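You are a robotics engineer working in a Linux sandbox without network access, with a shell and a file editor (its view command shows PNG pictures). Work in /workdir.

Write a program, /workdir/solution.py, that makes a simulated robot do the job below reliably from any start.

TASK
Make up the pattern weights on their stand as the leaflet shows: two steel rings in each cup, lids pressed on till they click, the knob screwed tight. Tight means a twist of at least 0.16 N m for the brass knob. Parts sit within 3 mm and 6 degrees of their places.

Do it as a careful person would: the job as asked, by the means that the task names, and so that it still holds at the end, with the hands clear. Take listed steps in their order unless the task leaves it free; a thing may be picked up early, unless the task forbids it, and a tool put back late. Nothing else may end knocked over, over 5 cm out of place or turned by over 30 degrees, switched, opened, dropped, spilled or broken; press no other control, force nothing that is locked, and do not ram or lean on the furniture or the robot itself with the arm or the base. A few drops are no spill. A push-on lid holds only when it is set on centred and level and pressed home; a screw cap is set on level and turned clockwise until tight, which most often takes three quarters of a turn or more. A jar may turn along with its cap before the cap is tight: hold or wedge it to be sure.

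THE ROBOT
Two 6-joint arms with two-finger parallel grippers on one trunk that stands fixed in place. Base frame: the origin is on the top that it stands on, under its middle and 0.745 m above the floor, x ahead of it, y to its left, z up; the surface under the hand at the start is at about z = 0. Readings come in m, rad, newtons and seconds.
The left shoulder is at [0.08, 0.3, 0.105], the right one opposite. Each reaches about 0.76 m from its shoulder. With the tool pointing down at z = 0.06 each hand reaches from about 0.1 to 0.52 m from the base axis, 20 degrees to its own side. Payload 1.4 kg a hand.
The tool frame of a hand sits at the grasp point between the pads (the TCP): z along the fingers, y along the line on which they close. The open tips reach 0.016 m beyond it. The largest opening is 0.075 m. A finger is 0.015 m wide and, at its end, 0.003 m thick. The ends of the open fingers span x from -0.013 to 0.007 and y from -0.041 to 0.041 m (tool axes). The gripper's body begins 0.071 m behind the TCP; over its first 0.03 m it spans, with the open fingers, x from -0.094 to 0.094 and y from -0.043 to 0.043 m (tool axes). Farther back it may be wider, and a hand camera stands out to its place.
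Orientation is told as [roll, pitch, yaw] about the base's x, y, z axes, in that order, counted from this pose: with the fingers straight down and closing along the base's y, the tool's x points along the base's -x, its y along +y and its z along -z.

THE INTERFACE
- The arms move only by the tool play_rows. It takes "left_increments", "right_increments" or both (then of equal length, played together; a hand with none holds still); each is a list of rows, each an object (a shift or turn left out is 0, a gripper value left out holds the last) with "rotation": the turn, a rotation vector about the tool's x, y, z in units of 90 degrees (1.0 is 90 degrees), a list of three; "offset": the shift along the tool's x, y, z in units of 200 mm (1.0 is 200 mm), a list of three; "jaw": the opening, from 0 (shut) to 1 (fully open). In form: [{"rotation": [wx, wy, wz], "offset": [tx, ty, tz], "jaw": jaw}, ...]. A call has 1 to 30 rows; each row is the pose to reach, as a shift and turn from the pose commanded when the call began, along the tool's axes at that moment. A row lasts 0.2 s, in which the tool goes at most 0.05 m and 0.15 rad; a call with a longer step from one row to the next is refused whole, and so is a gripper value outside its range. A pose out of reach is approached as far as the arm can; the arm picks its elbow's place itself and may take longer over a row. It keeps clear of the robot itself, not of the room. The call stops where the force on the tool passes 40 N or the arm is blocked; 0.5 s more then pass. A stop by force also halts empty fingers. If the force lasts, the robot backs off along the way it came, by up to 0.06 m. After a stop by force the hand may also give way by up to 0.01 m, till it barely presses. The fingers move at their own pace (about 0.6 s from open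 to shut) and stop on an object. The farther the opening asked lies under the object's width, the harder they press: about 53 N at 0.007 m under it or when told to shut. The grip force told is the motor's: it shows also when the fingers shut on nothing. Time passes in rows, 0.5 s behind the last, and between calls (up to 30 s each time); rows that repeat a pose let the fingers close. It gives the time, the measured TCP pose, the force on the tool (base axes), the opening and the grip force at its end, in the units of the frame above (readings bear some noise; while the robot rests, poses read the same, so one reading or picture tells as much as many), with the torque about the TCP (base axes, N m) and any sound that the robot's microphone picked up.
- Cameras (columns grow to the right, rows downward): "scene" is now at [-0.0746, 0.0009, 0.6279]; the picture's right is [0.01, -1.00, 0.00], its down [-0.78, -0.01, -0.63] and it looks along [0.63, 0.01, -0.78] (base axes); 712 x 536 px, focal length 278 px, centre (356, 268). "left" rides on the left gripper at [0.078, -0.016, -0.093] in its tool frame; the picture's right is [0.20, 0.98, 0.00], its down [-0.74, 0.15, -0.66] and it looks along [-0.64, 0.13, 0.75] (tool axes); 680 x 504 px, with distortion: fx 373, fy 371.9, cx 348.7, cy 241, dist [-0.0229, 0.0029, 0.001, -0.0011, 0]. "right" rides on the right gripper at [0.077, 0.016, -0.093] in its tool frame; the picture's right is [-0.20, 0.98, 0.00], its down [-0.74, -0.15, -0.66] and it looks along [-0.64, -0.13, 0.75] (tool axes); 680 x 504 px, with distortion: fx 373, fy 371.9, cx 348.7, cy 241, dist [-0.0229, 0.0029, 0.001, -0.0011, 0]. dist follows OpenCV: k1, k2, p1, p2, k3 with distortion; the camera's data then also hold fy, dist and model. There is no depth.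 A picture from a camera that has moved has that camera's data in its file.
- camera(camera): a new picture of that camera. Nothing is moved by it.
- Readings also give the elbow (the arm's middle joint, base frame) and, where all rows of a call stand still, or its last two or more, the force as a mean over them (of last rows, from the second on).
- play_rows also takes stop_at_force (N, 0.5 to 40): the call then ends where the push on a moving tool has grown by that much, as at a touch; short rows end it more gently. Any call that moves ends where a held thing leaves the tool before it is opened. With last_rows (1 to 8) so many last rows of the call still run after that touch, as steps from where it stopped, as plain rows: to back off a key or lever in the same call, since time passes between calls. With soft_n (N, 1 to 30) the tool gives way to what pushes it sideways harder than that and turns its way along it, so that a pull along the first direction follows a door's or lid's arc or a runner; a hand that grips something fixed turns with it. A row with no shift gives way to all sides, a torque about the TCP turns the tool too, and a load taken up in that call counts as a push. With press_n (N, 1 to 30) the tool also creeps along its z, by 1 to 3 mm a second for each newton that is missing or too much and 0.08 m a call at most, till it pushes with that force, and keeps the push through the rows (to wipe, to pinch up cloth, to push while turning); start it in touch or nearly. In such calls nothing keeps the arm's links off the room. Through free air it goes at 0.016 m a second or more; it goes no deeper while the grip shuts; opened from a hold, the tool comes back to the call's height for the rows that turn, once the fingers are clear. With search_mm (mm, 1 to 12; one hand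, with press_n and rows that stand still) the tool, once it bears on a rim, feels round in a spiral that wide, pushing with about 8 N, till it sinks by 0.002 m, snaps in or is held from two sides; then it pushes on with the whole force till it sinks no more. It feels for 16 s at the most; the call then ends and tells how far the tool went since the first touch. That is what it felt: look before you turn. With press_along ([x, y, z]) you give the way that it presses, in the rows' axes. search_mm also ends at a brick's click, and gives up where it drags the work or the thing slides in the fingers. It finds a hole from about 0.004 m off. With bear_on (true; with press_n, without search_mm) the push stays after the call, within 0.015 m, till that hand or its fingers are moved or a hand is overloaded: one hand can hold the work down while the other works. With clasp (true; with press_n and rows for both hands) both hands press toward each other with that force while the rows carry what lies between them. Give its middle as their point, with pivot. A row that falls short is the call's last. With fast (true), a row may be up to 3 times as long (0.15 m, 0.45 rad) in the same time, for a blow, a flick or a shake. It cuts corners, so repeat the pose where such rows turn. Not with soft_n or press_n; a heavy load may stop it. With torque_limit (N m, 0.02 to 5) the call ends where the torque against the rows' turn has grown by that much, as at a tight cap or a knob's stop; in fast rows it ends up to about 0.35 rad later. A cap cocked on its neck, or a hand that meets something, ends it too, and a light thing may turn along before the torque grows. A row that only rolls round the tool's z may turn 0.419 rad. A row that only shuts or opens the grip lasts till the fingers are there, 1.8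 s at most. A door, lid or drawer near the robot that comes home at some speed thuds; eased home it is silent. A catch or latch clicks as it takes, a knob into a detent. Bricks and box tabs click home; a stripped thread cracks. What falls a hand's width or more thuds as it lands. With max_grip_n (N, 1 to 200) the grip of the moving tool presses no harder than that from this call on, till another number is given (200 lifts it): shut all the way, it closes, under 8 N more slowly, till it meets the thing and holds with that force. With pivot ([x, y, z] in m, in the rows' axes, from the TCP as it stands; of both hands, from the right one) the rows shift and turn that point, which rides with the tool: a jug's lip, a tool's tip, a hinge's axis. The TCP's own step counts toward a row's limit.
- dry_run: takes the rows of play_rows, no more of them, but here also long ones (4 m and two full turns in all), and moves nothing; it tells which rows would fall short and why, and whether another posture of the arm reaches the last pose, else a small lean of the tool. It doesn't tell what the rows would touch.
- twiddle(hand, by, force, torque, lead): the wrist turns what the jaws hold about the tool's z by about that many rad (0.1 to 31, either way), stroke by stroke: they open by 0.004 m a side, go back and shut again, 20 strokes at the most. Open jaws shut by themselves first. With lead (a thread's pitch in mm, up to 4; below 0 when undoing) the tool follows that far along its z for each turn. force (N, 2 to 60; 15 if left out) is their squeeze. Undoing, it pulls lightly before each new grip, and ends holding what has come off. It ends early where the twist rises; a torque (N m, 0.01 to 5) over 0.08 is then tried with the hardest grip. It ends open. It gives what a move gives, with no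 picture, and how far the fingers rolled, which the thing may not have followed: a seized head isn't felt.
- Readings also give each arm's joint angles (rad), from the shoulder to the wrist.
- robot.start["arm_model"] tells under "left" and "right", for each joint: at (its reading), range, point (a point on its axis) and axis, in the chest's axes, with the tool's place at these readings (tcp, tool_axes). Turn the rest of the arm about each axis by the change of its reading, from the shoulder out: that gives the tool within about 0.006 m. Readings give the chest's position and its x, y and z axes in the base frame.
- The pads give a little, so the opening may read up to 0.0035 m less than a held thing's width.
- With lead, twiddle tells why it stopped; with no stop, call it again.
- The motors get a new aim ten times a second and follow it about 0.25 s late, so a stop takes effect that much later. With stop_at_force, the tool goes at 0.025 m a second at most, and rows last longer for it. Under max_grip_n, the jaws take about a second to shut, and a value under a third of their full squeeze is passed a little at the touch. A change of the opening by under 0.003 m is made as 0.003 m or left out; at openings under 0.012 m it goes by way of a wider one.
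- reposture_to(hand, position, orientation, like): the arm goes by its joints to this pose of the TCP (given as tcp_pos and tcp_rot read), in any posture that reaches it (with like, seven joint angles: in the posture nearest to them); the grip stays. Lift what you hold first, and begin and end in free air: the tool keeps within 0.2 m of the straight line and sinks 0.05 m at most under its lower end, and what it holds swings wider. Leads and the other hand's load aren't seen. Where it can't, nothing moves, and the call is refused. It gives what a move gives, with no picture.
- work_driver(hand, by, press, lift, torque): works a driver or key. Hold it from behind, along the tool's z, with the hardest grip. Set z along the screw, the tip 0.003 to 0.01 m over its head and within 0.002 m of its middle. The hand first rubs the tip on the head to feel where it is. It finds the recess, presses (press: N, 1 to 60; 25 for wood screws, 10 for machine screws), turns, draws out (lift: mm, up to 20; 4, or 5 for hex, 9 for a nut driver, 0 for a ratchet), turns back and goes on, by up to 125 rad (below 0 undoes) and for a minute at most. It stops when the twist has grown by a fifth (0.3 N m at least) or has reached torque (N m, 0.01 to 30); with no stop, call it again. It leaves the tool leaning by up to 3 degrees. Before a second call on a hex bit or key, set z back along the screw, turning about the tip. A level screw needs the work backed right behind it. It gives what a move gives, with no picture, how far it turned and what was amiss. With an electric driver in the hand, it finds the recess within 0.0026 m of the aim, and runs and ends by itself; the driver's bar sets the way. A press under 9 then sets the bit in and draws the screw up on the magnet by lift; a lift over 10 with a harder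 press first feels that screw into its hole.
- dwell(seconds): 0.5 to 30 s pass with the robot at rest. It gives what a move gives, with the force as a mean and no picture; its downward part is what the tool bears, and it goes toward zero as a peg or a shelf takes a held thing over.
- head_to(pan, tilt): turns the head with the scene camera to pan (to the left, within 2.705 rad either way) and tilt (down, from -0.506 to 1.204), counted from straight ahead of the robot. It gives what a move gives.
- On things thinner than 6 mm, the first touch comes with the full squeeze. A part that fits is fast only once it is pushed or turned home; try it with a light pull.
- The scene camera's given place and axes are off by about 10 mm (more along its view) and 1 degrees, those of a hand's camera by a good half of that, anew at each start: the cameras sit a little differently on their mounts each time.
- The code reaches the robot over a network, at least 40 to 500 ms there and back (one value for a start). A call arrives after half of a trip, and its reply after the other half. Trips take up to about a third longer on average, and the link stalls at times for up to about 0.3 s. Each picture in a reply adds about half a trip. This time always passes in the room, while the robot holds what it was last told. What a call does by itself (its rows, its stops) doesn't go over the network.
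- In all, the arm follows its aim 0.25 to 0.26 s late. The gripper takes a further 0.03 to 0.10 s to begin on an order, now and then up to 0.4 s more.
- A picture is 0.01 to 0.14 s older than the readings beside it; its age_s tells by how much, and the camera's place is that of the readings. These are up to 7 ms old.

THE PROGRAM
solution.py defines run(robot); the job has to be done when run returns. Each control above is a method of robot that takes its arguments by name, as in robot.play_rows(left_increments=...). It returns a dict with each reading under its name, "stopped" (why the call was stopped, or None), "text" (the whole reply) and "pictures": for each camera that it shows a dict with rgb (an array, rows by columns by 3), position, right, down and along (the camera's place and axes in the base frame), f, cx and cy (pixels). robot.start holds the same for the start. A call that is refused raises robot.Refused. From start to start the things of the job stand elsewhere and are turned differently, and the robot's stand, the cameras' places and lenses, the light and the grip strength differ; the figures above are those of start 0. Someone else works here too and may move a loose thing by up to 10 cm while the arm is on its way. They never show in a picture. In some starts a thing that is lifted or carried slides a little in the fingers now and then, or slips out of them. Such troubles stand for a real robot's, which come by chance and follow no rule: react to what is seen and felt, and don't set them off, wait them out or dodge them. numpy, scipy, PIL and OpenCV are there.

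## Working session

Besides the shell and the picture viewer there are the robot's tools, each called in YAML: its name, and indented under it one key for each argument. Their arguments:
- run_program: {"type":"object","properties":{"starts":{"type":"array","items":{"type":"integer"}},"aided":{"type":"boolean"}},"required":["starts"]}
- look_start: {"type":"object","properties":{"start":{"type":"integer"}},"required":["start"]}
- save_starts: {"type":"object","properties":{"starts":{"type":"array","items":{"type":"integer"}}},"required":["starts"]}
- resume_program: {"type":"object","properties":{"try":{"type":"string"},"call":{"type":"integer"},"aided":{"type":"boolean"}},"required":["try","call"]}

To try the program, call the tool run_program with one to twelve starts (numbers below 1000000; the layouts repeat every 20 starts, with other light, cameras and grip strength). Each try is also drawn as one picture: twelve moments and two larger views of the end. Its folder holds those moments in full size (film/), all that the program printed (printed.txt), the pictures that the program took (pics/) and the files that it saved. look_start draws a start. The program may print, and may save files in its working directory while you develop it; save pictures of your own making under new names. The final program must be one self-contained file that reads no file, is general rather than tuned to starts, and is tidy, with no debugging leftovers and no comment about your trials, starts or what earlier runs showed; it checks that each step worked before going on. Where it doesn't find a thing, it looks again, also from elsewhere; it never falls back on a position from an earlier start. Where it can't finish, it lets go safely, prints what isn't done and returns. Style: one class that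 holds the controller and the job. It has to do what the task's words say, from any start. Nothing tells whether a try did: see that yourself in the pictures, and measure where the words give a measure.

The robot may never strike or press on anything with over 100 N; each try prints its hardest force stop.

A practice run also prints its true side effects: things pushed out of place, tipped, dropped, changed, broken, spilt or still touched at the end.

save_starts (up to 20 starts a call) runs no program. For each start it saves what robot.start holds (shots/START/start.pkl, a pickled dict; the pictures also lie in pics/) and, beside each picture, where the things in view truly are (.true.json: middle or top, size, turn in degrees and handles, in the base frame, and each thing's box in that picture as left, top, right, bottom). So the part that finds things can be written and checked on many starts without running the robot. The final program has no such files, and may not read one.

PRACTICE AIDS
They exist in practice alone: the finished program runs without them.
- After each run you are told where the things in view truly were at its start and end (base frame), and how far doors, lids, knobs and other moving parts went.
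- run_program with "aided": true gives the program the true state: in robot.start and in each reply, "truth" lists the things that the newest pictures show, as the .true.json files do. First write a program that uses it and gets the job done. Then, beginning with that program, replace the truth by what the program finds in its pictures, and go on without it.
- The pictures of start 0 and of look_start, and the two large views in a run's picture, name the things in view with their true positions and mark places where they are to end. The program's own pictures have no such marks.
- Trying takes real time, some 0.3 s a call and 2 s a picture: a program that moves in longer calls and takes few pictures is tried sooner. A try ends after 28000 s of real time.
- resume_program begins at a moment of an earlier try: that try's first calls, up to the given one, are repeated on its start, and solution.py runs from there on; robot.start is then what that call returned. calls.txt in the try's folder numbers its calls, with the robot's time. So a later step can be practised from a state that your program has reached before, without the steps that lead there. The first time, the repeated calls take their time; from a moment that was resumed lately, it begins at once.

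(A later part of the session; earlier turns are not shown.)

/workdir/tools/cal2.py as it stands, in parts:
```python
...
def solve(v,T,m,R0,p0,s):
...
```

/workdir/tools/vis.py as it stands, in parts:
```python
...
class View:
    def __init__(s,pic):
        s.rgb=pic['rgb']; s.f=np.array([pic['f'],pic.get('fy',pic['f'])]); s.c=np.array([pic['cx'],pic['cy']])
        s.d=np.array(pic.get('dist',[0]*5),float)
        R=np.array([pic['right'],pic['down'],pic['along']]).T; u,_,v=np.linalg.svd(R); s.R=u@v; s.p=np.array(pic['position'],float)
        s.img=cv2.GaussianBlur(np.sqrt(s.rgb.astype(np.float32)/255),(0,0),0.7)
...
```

View /workdir/my/t.png

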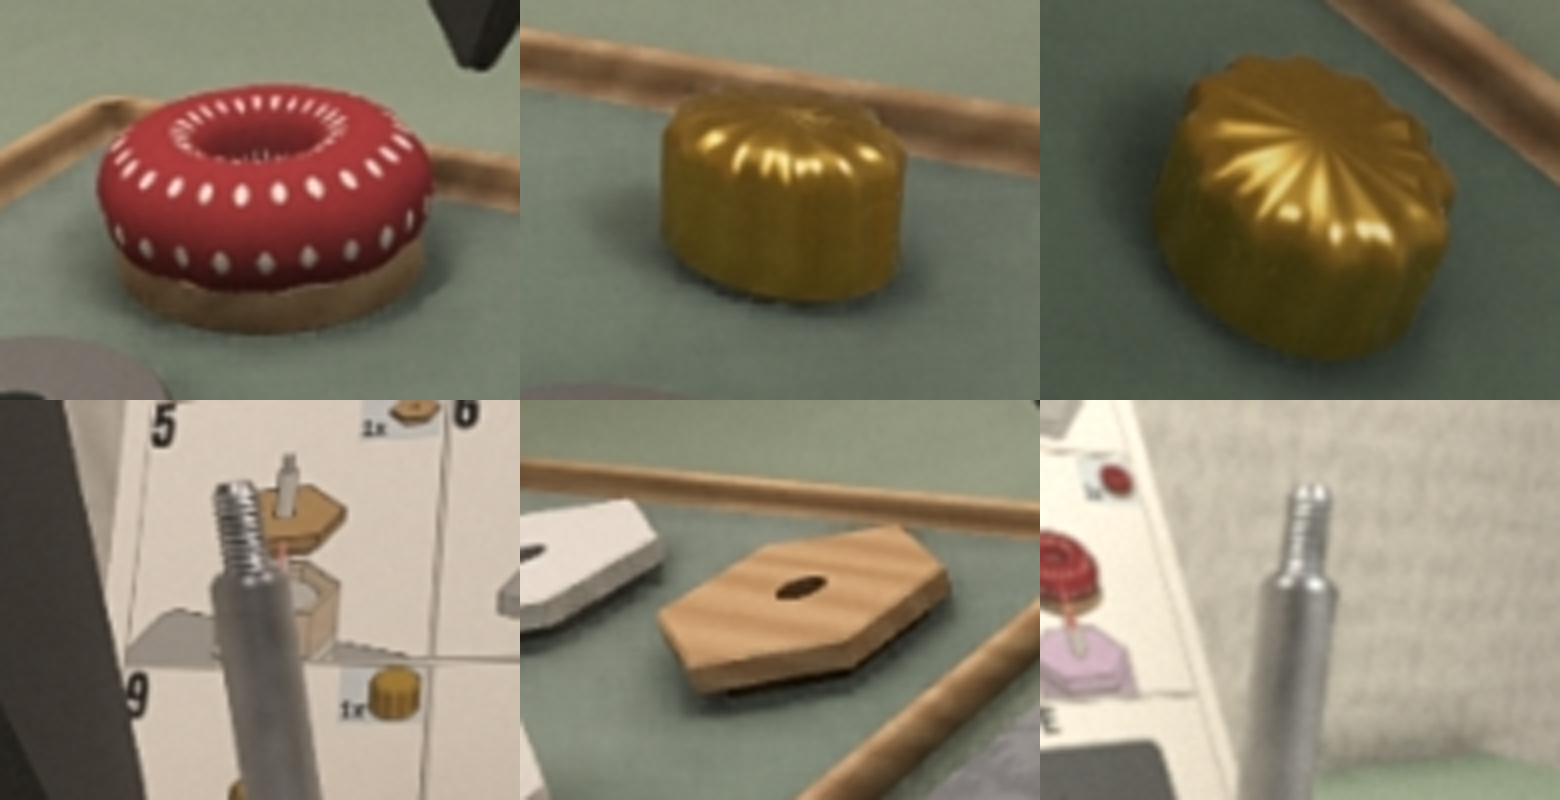

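```bash
mkdir -p /workdir/src && cd /workdir && cat > src/a.py <<'E'
"""Make up the pattern weights on their stand.

The hand cameras calibrate both arms on the things of the job. Each part is then found by its
colour and outline, taken level with the fingers leaning forward, and threaded onto the rod.
Poses are 4 x 4 matrices; lengths are in metres and angles in radians unless noted.
"""
from types import SimpleNamespace

import cv2
import numpy as np
from scipy.spatial.transform import Rotation

MM = 0.001
UP = np.array([0.0, 0.0, 1.0])
SIXTH = np.pi / 3
FINGERS_DOWN = np.diag([-1.0, 1.0, -1.0])


# ---------------------------------------------------------------- geometry

def pose(position=(0, 0, 0), turn=(0, 0, 0)):
    result = np.eye(4)
    result[:3, :3] = cv2.Rodrigues(np.array(turn, float))[0]
    result[:3, 3] = position
    return result


def upright(position, yaw=0.0):
    return pose(position, yaw * UP)


def apply(frame, points):
    return np.asarray(points) @ frame[:3, :3].T + frame[:3, 3]


def twist(step, pivot):
    """The motion that turns by step[3:] about the pivot and shifts by step[:3]."""
    return pose(pivot + step[:3], step[3:]) @ pose(-pivot)


def twist_basis(pivot):
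    """Maps a small twist about the pivot to the same twist about the origin."""
    basis = np.eye(6)
    basis[:3, 3:] = np.cross(pivot, np.eye(3)).T
    return basis


def turn_between(start, end):
    return Rotation.from_matrix(end[:3, :3] @ start[:3, :3].T).as_rotvec()


def yaw_of(frame):
    return np.arctan2(frame[1, 0], frame[0, 0])


def tilt_of(frame):
    return np.arccos(min(frame[2, 2], 1.0))


def wrap(angle, period=2 * np.pi):
    return (angle + period / 2) % period - period / 2


def toward(heading):
    return np.array([np.cos(heading), np.sin(heading), 0.0])


def hand_pose(position, pitch, heading, roll=0.0):
    """Tool pose with the fingers leaning by pitch from the vertical toward the heading."""
    result = pose(position)
    result[:3, :3] = Rotation.from_euler('xyz', [roll, -pitch, heading]).as_matrix() @ FINGERS_DOWN
    return result


def axes_pose(position, axes):
    result = pose(position)
    result[:3, :3] = Rotation.from_matrix(np.transpose(axes)).as_matrix()
    return result


# ---------------------------------------------------------------- shapes (given in mm)

def loop(radius, height, sides=48):
    """Corners of a regular polygon with the given inner radius and a flat facing along x."""
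    angles = (np.arange(sides) + 0.5) * 2 * np.pi / sides
    corner = radius / np.cos(np.pi / sides)
    return MM * np.c_[corner * np.cos(angles), corner * np.sin(angles), np.full(sides, height)]


def lathe(profile, sides=48):
    return np.vstack([loop(radius, height, sides) for radius, height in profile])


def slab(inset, height):
    """Outline of the stand's base, a rectangle with round corners."""
    corner = loop(CORNER - inset, height, 24)
    return corner + np.sign(corner) * [95 - CORNER, 64.7 - CORNER, 0] * MM


def shape(solids=(), creases=(), rims=(), lines=()):
    """Convex solids give silhouettes; creases show on the near side, rims from above."""
    return SimpleNamespace(solids=solids, creases=creases, rims=rims, lines=lines)


def stand_shape(covered_to):
    rod = lathe([(4.95, min(covered_to / MM, 150)), (4.95, 151), (4, 153)], 24)
    stud = lathe([(3, 153), (3, 164), (2, 165)], 24)
    base = np.vstack([slab(0, 0.5), slab(0, 20), slab(2, 22)])
    return shape([base, rod, stud])


def finger_shape(opening, mirror):
    return shape(lines=[(np.array(edge) * MM + [0, side * opening / 2, 0]) * [1, mirror, 1]
                        for side, *edge in FINGER_EDGES])


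CORNER = 14
RING = shape([lathe([(22.5, 0.6), (22.5, 7.4), (21.9, 8)])], [loop(21.9, 8)], [loop(6, 8)])
CUP = shape([lathe([(28, 0), (28, 27)], 6)], [loop(28, 27, 6)], [loop(24.5, 27, 6)])
LID = shape([lathe([(28, 6.5), (28, 12.5)], 6)], [loop(28, 12.5, 6)], [loop(5.5, 12.5)])
CUSHION = shape([lathe([(25.5, 0), (28, 14), (27.3, 18), (25.2, 21.5), (22, 24), (18, 25)])])
KNOB = shape([lathe([(13.6, 0), (13.6, 15), (12, 18), (7, 20)])])

FINGER_EDGES = [(1, (6.46, 23.81, -50.38), (6.41, 3.97, -2.48)),
                (1, (6.27, 6.78, -6.03), (6.19, 3.53, 12.88)),
                (1, (-49.17, 2.3, -33.02), (-2.72, -0.46, 19.61)),
                (-1, (-47.03, -1.99, -30.39), (-10.75, 0.28, 10.33)),
                (-1, (-2.36, 0.05, 16.37), (1.53, -0.07, 16.59)),
                (-1, (6.65, -21.73, -45.78), (6.35, -4.5, -3.95)),
                (-1, (6.38, -6.74, -7.59), (6.32, -2.92, 14.05))]
FINGER_SOLIDS = [MM * np.array(corners) for corners in (
    [(6.4, 0, 16.6), (-6, 0, 16.6), (6.4, 3, 16.6), (6.4, 7.8, -11.6), (-31, 0, -11.6),
     (6.4, 0, -11.6)],
    [(6.4, 7.8, -11.6), (-31, 0, -11.6), (6.4, 0, -11.6), (6.4, 26, -54), (-50, 0, -33),
     (-62, 0, -66), (6.4, 0, -66), (6.4, 27, -66)])]

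# Hues as (R + B - 2 G, R - B) of the logarithms, counted from the green of the table.
HUES = {'green': (-0.03, -0.03), 'grey': (0.2, 0.0), 'wood': (0.115, 0.465),
        'purple': (0.76, -0.09), 'red': (0.89, 0.68), 'brass': (-0.31, 0.77)}


# ---------------------------------------------------------------- pictures

def make_view(picture):
    """Frees a picture of distortion and prepares it for the search of edges and colours."""
    focal = np.array([picture['f'], picture.get('fy', picture['f'])])
    centre = np.array([picture['cx'], picture['cy']])
    lens = np.array([[focal[0], 0, centre[0]], [0, focal[1], centre[1]], [0, 0, 1]])
    image = picture['rgb'].astype(np.float32)
    grid = cv2.initUndistortRectifyMap(lens, np.array(picture.get('dist', [0] * 5), float), None,
                                       lens, image.shape[1::-1], cv2.CV_32FC1)
    image = cv2.remap(image, *grid, cv2.INTER_CUBIC, borderMode=cv2.BORDER_REPLICATE)
    image = cv2.GaussianBlur(np.clip(image, 0, 255), (0, 0), 0.7)
    camera = axes_pose(picture['position'], [picture[k] for k in ('right', 'down', 'along')])
    return SimpleNamespace(image=image, focal=focal, centre=centre, camera=camera, slopes=None,
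                           hidden=np.zeros(image.shape[:2], bool))


def project(view, points):
    local = apply(np.linalg.inv(view.camera), points)
    return local[..., :2] / np.maximum(local[..., 2:], 0.005) * view.focal + view.centre


def in_sight(view, pixels, margin=3):
    height, width = view.hidden.shape
    column, row = np.moveaxis(pixels.round().astype(int), -1, 0)
    inside = (column >= margin) & (column < width - margin) & (row >= margin) & (row < height - margin)
    return inside & ~view.hidden[row.clip(0, height - 1), column.clip(0, width - 1)]


def hide(view, solids, margin=2):
    """Marks what the convex solids cover, so that no edge is sought there."""
    cover = np.zeros(view.hidden.shape, np.uint8)
    for solid in solids:
        cv2.fillConvexPoly(cover, cv2.convexHull(project(view, solid).round().astype(np.int32)), 1)
    view.hidden = view.hidden | (cv2.dilate(cover, np.ones((2 * margin + 1,) * 2)) > 0)
    view.slopes = None


def sample(view, pixels):
    pixels = pixels.astype(np.float32)
    return cv2.remap(view.image, pixels[..., 0], pixels[..., 1], cv2.INTER_LINEAR,
                     borderMode=cv2.BORDER_REPLICATE)


def outline(view, model, place, spacing=4.0):
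    """Points on the visible edges of a shape (in its own frame), their pixels and normals."""
    eye = apply(np.linalg.inv(place), view.camera[:3, 3])
    edges = [np.array(line)[None] for line in model.lines]
    for solid in model.solids:
        order = cv2.convexHull(project(view, apply(place, solid)).astype(np.float32), returnPoints=False)
        edges.append(np.stack([solid[order[:, 0]], solid[np.roll(order[:, 0], -1)]], 1))
    for whole, loops in ((False, model.creases), (True, model.rims)):
        for corners in loops:
            if eye[2] > corners[0, 2]:
                sides = np.stack([corners, np.roll(corners, -1, 0)], 1)
                outward = np.cross(sides[:, 1] - sides[:, 0], UP)
                edges.append(sides[whole | (np.sum(outward * (eye - corners), 1) > 0)])
    edges = np.concatenate(edges)
    ends = project(view, apply(place, edges))
    runs = ends[:, 1] - ends[:, 0]
    lengths = np.linalg.norm(runs, axis=1).clip(1e-6, 1500)
    reach = np.cumsum(lengths)
    marks = np.arange(spacing / 2, reach[-1], spacing)
    index = np.searchsorted(reach, marks)
    share = 1 - (reach[index] - marks) / lengths[index]
    points = edges[index, 0] + (edges[index, 1] - edges[index, 0]) * share[:, None]
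    pixels = project(view, apply(place, points))
    normals = runs[index, ::-1] * [-1, 1] / lengths[index, None]
    seen = in_sight(view, pixels)
    return points[seen], pixels[seen], normals[seen]


def match_edges(view, model, place, span):
    """Pairs each outline point with the best edge within span pixels along its normal."""
    points, pixels, normals = outline(view, model, place)
    if len(points) == 0:
        return None
    steps = np.arange(-span - 1.5, span + 1.6, 0.5)
    colours = sample(view, pixels[:, None] + normals[:, None] * steps[:, None])
    slope = np.linalg.norm(colours[:, 4:] - colours[:, :-4], axis=2)
    steps = steps[2:-2]
    is_peak = (slope[:, 1:-1] >= slope[:, :-2]) & (slope[:, 1:-1] >= slope[:, 2:])
    merit = is_peak * np.minimum(slope[:, 1:-1], 45) * np.exp(-0.5 * (steps[1:-1] / (0.8 * span)) ** 2)
    best, rows = merit.argmax(1) + 1, np.arange(len(points))
    before, peak, after = (slope[rows, best + k] for k in (-1, 0, 1))
    offset = steps[best] + 0.25 * np.clip((before - after) / np.minimum(before - 2 * peak + after, -1e-6), -2, 2)
    weights = np.clip((peak - 5) / 12, 0, 1) * (merit.max(1) > 0)
    return SimpleNamespace(view=view, points=points, pixels=pixels + normals * offset[:, None],
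                           normals=normals, weights=weights)


def edge_errors(match, place):
    """Pixel errors of a match and their derivatives by a twist of the shape about the origin."""
    view, points = match.view, apply(place, match.points)
    local = apply(np.linalg.inv(view.camera), points)
    depth = np.maximum(local[:, 2:], 0.005)
    errors = np.sum((match.pixels - project(view, points)) * match.normals, 1)
    across = match.normals * view.focal / depth
    slope = np.c_[across, -np.sum(across * local[:, :2] / depth, 1)] @ view.camera[:3, :3].T
    return errors, np.c_[slope, np.cross(points, slope)]


def refine(views, model, guess, spread, spans=(6, 4, 3, 2, 2), pivot=None, start=None):
    """Fits a shape to the edges in the views, given a guess with its spread about the pivot.

    The result holds the place, the share of the outline that lies on edges, and the matches.
    """
    pivot = guess[:3, 3] if pivot is None else pivot
    place, spread = guess if start is None else start, np.array(spread, float)
    for span in spans:
        matches = [m for m in (match_edges(view, model, place, span) for view in views) if m]
        if not matches:
            return SimpleNamespace(place=place, quality=0.0, count=0, matches=[])
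        trust = np.concatenate([m.weights for m in matches])
        errors, slopes = map(np.concatenate, zip(*(edge_errors(m, place) for m in matches)))
        moved = apply(place @ np.linalg.inv(guess), pivot)
        so_far = np.r_[moved - pivot, turn_between(guess, place)] / spread
        slopes, step = slopes @ twist_basis(moved) * spread, np.zeros(6)
        for scale in np.geomspace(0.7 * span, max(0.7, 0.2 * span), 5):
            weights = trust / (1 + ((errors - slopes @ step) / scale) ** 2) ** 2
            certainty = slopes.T @ (slopes * weights[:, None]) + np.eye(6)
            step = np.linalg.solve(certainty, slopes.T @ (weights * errors) - so_far)
        place = twist(step * spread, moved) @ place
    on_edge = (np.abs(errors - slopes @ step) < 1.0) & (trust > 0.3)
    return SimpleNamespace(place=place, quality=on_edge.mean(), count=len(errors), matches=matches,
                           certainty=certainty / np.outer(spread, spread))


def slide(view, model, place, reach):
    """The shift of a shape across the view, by up to reach, that best lays it on edges."""
    if view.slopes is None:
        smooth = cv2.GaussianBlur(view.image, (0, 0), 1.6)
        along_x, along_y = cv2.Sobel(smooth, -1, 1, 0) / 8, cv2.Sobel(smooth, -1, 0, 1) / 8
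        strengths = [np.linalg.norm(along_x * np.cos(a) + along_y * np.sin(a), axis=2)
                     for a in np.arange(8) * np.pi / 8]
        view.slopes = [np.pad((strengths[k] - strengths[k - 4]).clip(-3, 6) * ~view.hidden, 80)
                       for k in range(8)]
    points, pixels, normals = outline(view, model, place)
    if len(points) < 10:
        return -np.inf, place
    depth = apply(np.linalg.inv(view.camera) @ place, points)[:, 2].mean()
    radius = int(np.clip(reach / depth * view.focal[0], 2, 80))
    votes = np.zeros((2 * radius + 1,) * 2, np.float32)
    directions = np.round(np.arctan2(normals[:, 1], normals[:, 0]) / (np.pi / 8)).astype(int) % 8
    for (column, row), k in zip(pixels.round().astype(int) + 80 - radius, directions):
        votes += view.slopes[k][row:row + len(votes), column:column + len(votes)]
    row, column = np.unravel_index(votes.argmax(), votes.shape)
    shift = np.array([column - radius, row - radius, 0]) * depth / view.focal[0]
    return votes.max() / len(points), pose(view.camera[:3, :3] @ shift) @ place


def hue_of(colours):
    red, green, blue = np.moveaxis(np.log(colours + 8), -1, 0)
    return np.stack([red + blue - 2 * green, red - blue], -1)


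def table_map(view, height):
    """The view laid out on a level plane: its grid, the hue there, and where it was seen."""
    grid = np.stack(np.meshgrid(np.arange(0.05, 0.66, MAP_STEP), np.arange(-0.68, 0.68, MAP_STEP),
                                [height], indexing='ij'), -1)[:, :, 0]
    pixels = project(view, grid)
    sight = grid - view.camera[:3, 3]
    steep = -sight[..., 2] > 0.3 * np.linalg.norm(sight, axis=2)
    return grid, hue_of(sample(view, pixels.clip(-9, 2000))), in_sight(view, pixels) & steep


def table_green(view):
    """The hue of the table, which is the greenest wide area in view."""
    _, hues, seen = table_map(view, 0.0)
    hues = hues[seen]
    return np.median(hues[hues[:, 0] < np.percentile(hues[:, 0], 60)], 0)


def hue_names(hues, green):
    distances = np.linalg.norm((hues - green)[..., None, :] - np.array(list(HUES.values())), axis=-1)
    return np.array(list(HUES))[distances.argmin(-1)]


def disc(radius, size):
    return cv2.circle(np.zeros((size, size), np.float32), (size // 2,) * 2, round(radius / MAP_STEP), 1, -1)


def cover_score(mask, seen, inner, outer):
    """How well a mask fills the inner pattern and leaves the outer one free, at each place."""
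    def share(pattern):
        counted = cv2.filter2D(seen.astype(np.float32), -1, pattern / pattern.sum())
        found = cv2.filter2D((mask & seen).astype(np.float32), -1, pattern / pattern.sum())
        return found / np.maximum(counted, 0.6)
    return share(inner) - share(outer)


def colour_spots(view, green, radii):
    """Places of round patches for each hue name, given with the radius that they have."""
    grid, hues, seen = table_map(view, 0.016)
    names, spots = hue_names(hues, green), []
    for name, radius in radii.items():
        score = cover_score(names == name, seen, disc(radius, 51),
                            disc(radius + 0.018, 51) - disc(radius + 0.008, 51))
        score = cv2.GaussianBlur(score, (0, 0), 1.5)
        is_top = (score > 0.3) & (score == cv2.dilate(score, disc(0.03, 31).astype(np.uint8)))
        spots += [(name, point, value) for point, value in zip(grid[is_top], score[is_top])]
    return sorted(spots, key=lambda spot: -spot[2])


def stand_spot(view, green):
    """Rough place of the stand, from the grey rectangle of its base, with a score up to 1."""
    grid, hues, seen = table_map(view, 0.016)
    grey, best = hue_names(hues, green) == 'grey', (-1.0, None)
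    across = MAP_STEP * np.stack(np.mgrid[-70:71, -70:71], -1)
    for yaw in np.arange(0, np.pi, 0.04):
        beyond = (np.abs(across @ upright(UP, yaw)[:2, :2]) - [0.095, 0.065]).max(2)
        score = cover_score(grey, seen, np.float32((beyond < 0) & (beyond > -0.02)),
                            np.float32((beyond > 0.004) & (beyond < 0.016)))
        if score.max() > best[0]:
            best = score.max(), upright(grid.reshape(-1, 3)[score.argmax()] * [1, 1, 0], yaw)
    return best


MAP_STEP = 0.002
E
cat > tools/t1.py <<'E'
import sys,pickle,json,time; sys.path.insert(0,'/workdir/src')
from a import *
np.set_printoptions(suppress=True,precision=1,linewidth=200)
E=[]
for s in range(40):
    st=pickle.load(open(f'shots/{s}/start.pkl','rb'))
    import glob
    T=json.load(open(glob.glob(f'shots/{s}/pics/*scene.true.json')[0]))
    T=T if isinstance(T,list) else T.get('things',T)
    t0=time.time();v=make_view(st['pictures']['scene']);g=table_green(v)
    sc,P=stand_spot(v,g)
    sp=colour_spots(v,g,{'grey':.024,'wood':.028,'purple':.028,'red':.027,'brass':.014})
    t=[x for x in T if x['name']=='weight stand'][0]
    parts=[x for x in T if x['size'][0]<.07]
    miss=[x['name'][-4:] for x in parts if min(np.linalg.norm(p[:2]-x['centre'][:2]) for n,p,_ in sp)>.035]
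    extra=[(n,round(float(q),2)) for n,p,q in sp if min(np.linalg.norm(p[:2]-x['centre'][:2]) for x in parts)>.035]
    print(s,np.round(g*100),'%.2f'%sc,(P[:2,3]-t['centre'][:2])*1e3,'%.1f'%np.degrees(wrap(yaw_of(P)-np.radians(t['yaw']),np.pi)),len(parts),miss,len(extra),max([e[1] for e in extra]+[0]))
print(time.time()-t0)
E
python3 tools/t1.py
```

```text
0 [-23.  14.] 0.97 [-11.  -2.] -0.1 14 [' cup'] 25 0.78
1 [-24.  11.] 0.86 [ 12. -10.] -1.7 14 [] 28 0.59
2 [-24.   4.] 0.95 [  2. -14.] -1.0 13 [] 30 0.62
3 [-22.   5.] 0.90 [  2. -12.] -0.2 13 [] 26 0.65
4 [-26.  10.] 0.94 [-13.  10.] 0.4 14 [' cup'] 27 0.63
5 [-20.   2.] 0.94 [-7.  0.] 1.1 13 [' lid'] 26 0.6
6 [-27.   2.] 0.97 [0. 4.] -1.2 13 [] 34 0.67
7 [-21.   7.] 0.96 [-12. -18.] 0.3 14 [] 24 0.58
8 [-23.  12.] 0.94 [20.  3.] -1.7 14 [' cup'] 29 0.69
9 [-23.   0.] 0.91 [ 8. 12.] -0.5 13 [] 90 0.66
10 [-21.  14.] 0.94 [-17.  -1.] -0.9 14 [' cup', ' lid'] 30 0.72
11 [-20.   8.] 0.86 [-1. 13.] -0.6 14 [] 34 0.75
12 [-22.  14.] 0.81 [6. 8.] -0.6 13 [' lid'] 28 0.62
13 [-23.   4.] 0.88 [ 1. -4.] 1.1 13 [' lid'] 27 0.64
14 [-22.  13.] 0.97 [-8.  4.] -0.6 13 [] 31 0.62
15 [-22.   4.] 0.79 [32.  7.] 0.1 14 [' cup', ' cup', 'hion'] 27 0.95
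16 [-21.  11.] 0.91 [6. 0.] -0.9 14 ['knob'] 26 0.69
17 [-24.  15.] 0.94 [ -2. -16.] 0.2 13 [] 28 0.64
18 [-19.   7.] 0.88 [15.  4.] 1.3 14 [' cup'] 25 0.71
19 [-25.   0.] 0.92 [17. -2.] 1.8 14 ['knob'] 27 0.77
20 [-26.  14.] 0.97 [5. 8.] 2.2 14 [' cup'] 23 0.74
21 [-22.  11.] 0.93 [ 2. -2.] 0.5 14 [] 28 0.54
22 [-19.   6.] 0.96 [-4. -4.] -1.0 13 [] 28 0.62
23 [-25.   7.] 0.92 [6. 0.] -0.2 13 [] 33 0.78
24 [-23.   7.] 0.72 [19. -2.] 0.4 14 [' cup'] 26 0.64
25 [-26.  -4.] 0.95 [-7.  0.] -1.2 13 [' lid'] 25 0.77
26 [-28.   9.] 0.96 [-8. 18.] -1.2 13 ['ring', 'ring', 'ring', 'hion'] 38 0.74
27 [-24. -12.] 0.88 [-6. -6.] 0.3 14 [] 28 0.61
28 [-24.  10.] 0.97 [-4. 17.] -1.7 14 [] 28 0.66
29 [-30.  11.] 0.94 [-2.  2.] -0.5 13 [] 27 0.7
30 [-21.   4.] 0.94 [ 9. 15.] -0.9 13 [' lid'] 29 0.81
31 [-24.   6.] 0.83 [9. 3.] -0.6 14 [] 32 0.72
32 [-24.   0.] 0.85 [34. -2.] -0.6 13 [' cup', ' lid', ' lid', ' lid'] 31 0.95
33 [-25.   9.] 0.94 [  1. -16.] 1.1 13 [' cup', ' lid'] 24 0.81
34 [-27.  11.] 0.84 [12.  8.] -0.6 13 [] 28 0.63
35 [-20.  -0.] 0.96 [-8.  3.] 0.1 14 [' cup'] 25 0.71
36 [-30.   4.] 0.91 [ 4. 10.] -0.9 14 ['knob'] 30 0.71
37 [-21.  -3.] 0.87 [10. 10.] 0.2 13 [] 27 0.82
38 [-22.  10.] 0.92 [-3. 16.] 1.3 14 [' cup'] 24 0.71
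39 [-25.  16.] 0.92 [-41.   8.] 1.8 14 ['ring', 'ring', ' cup', 'ring', 'ring', ' cup', 'ring', 'ring', 'hion', ' lid', ' lid', 'knob'] 45 0.96
3.7988674640655518
```

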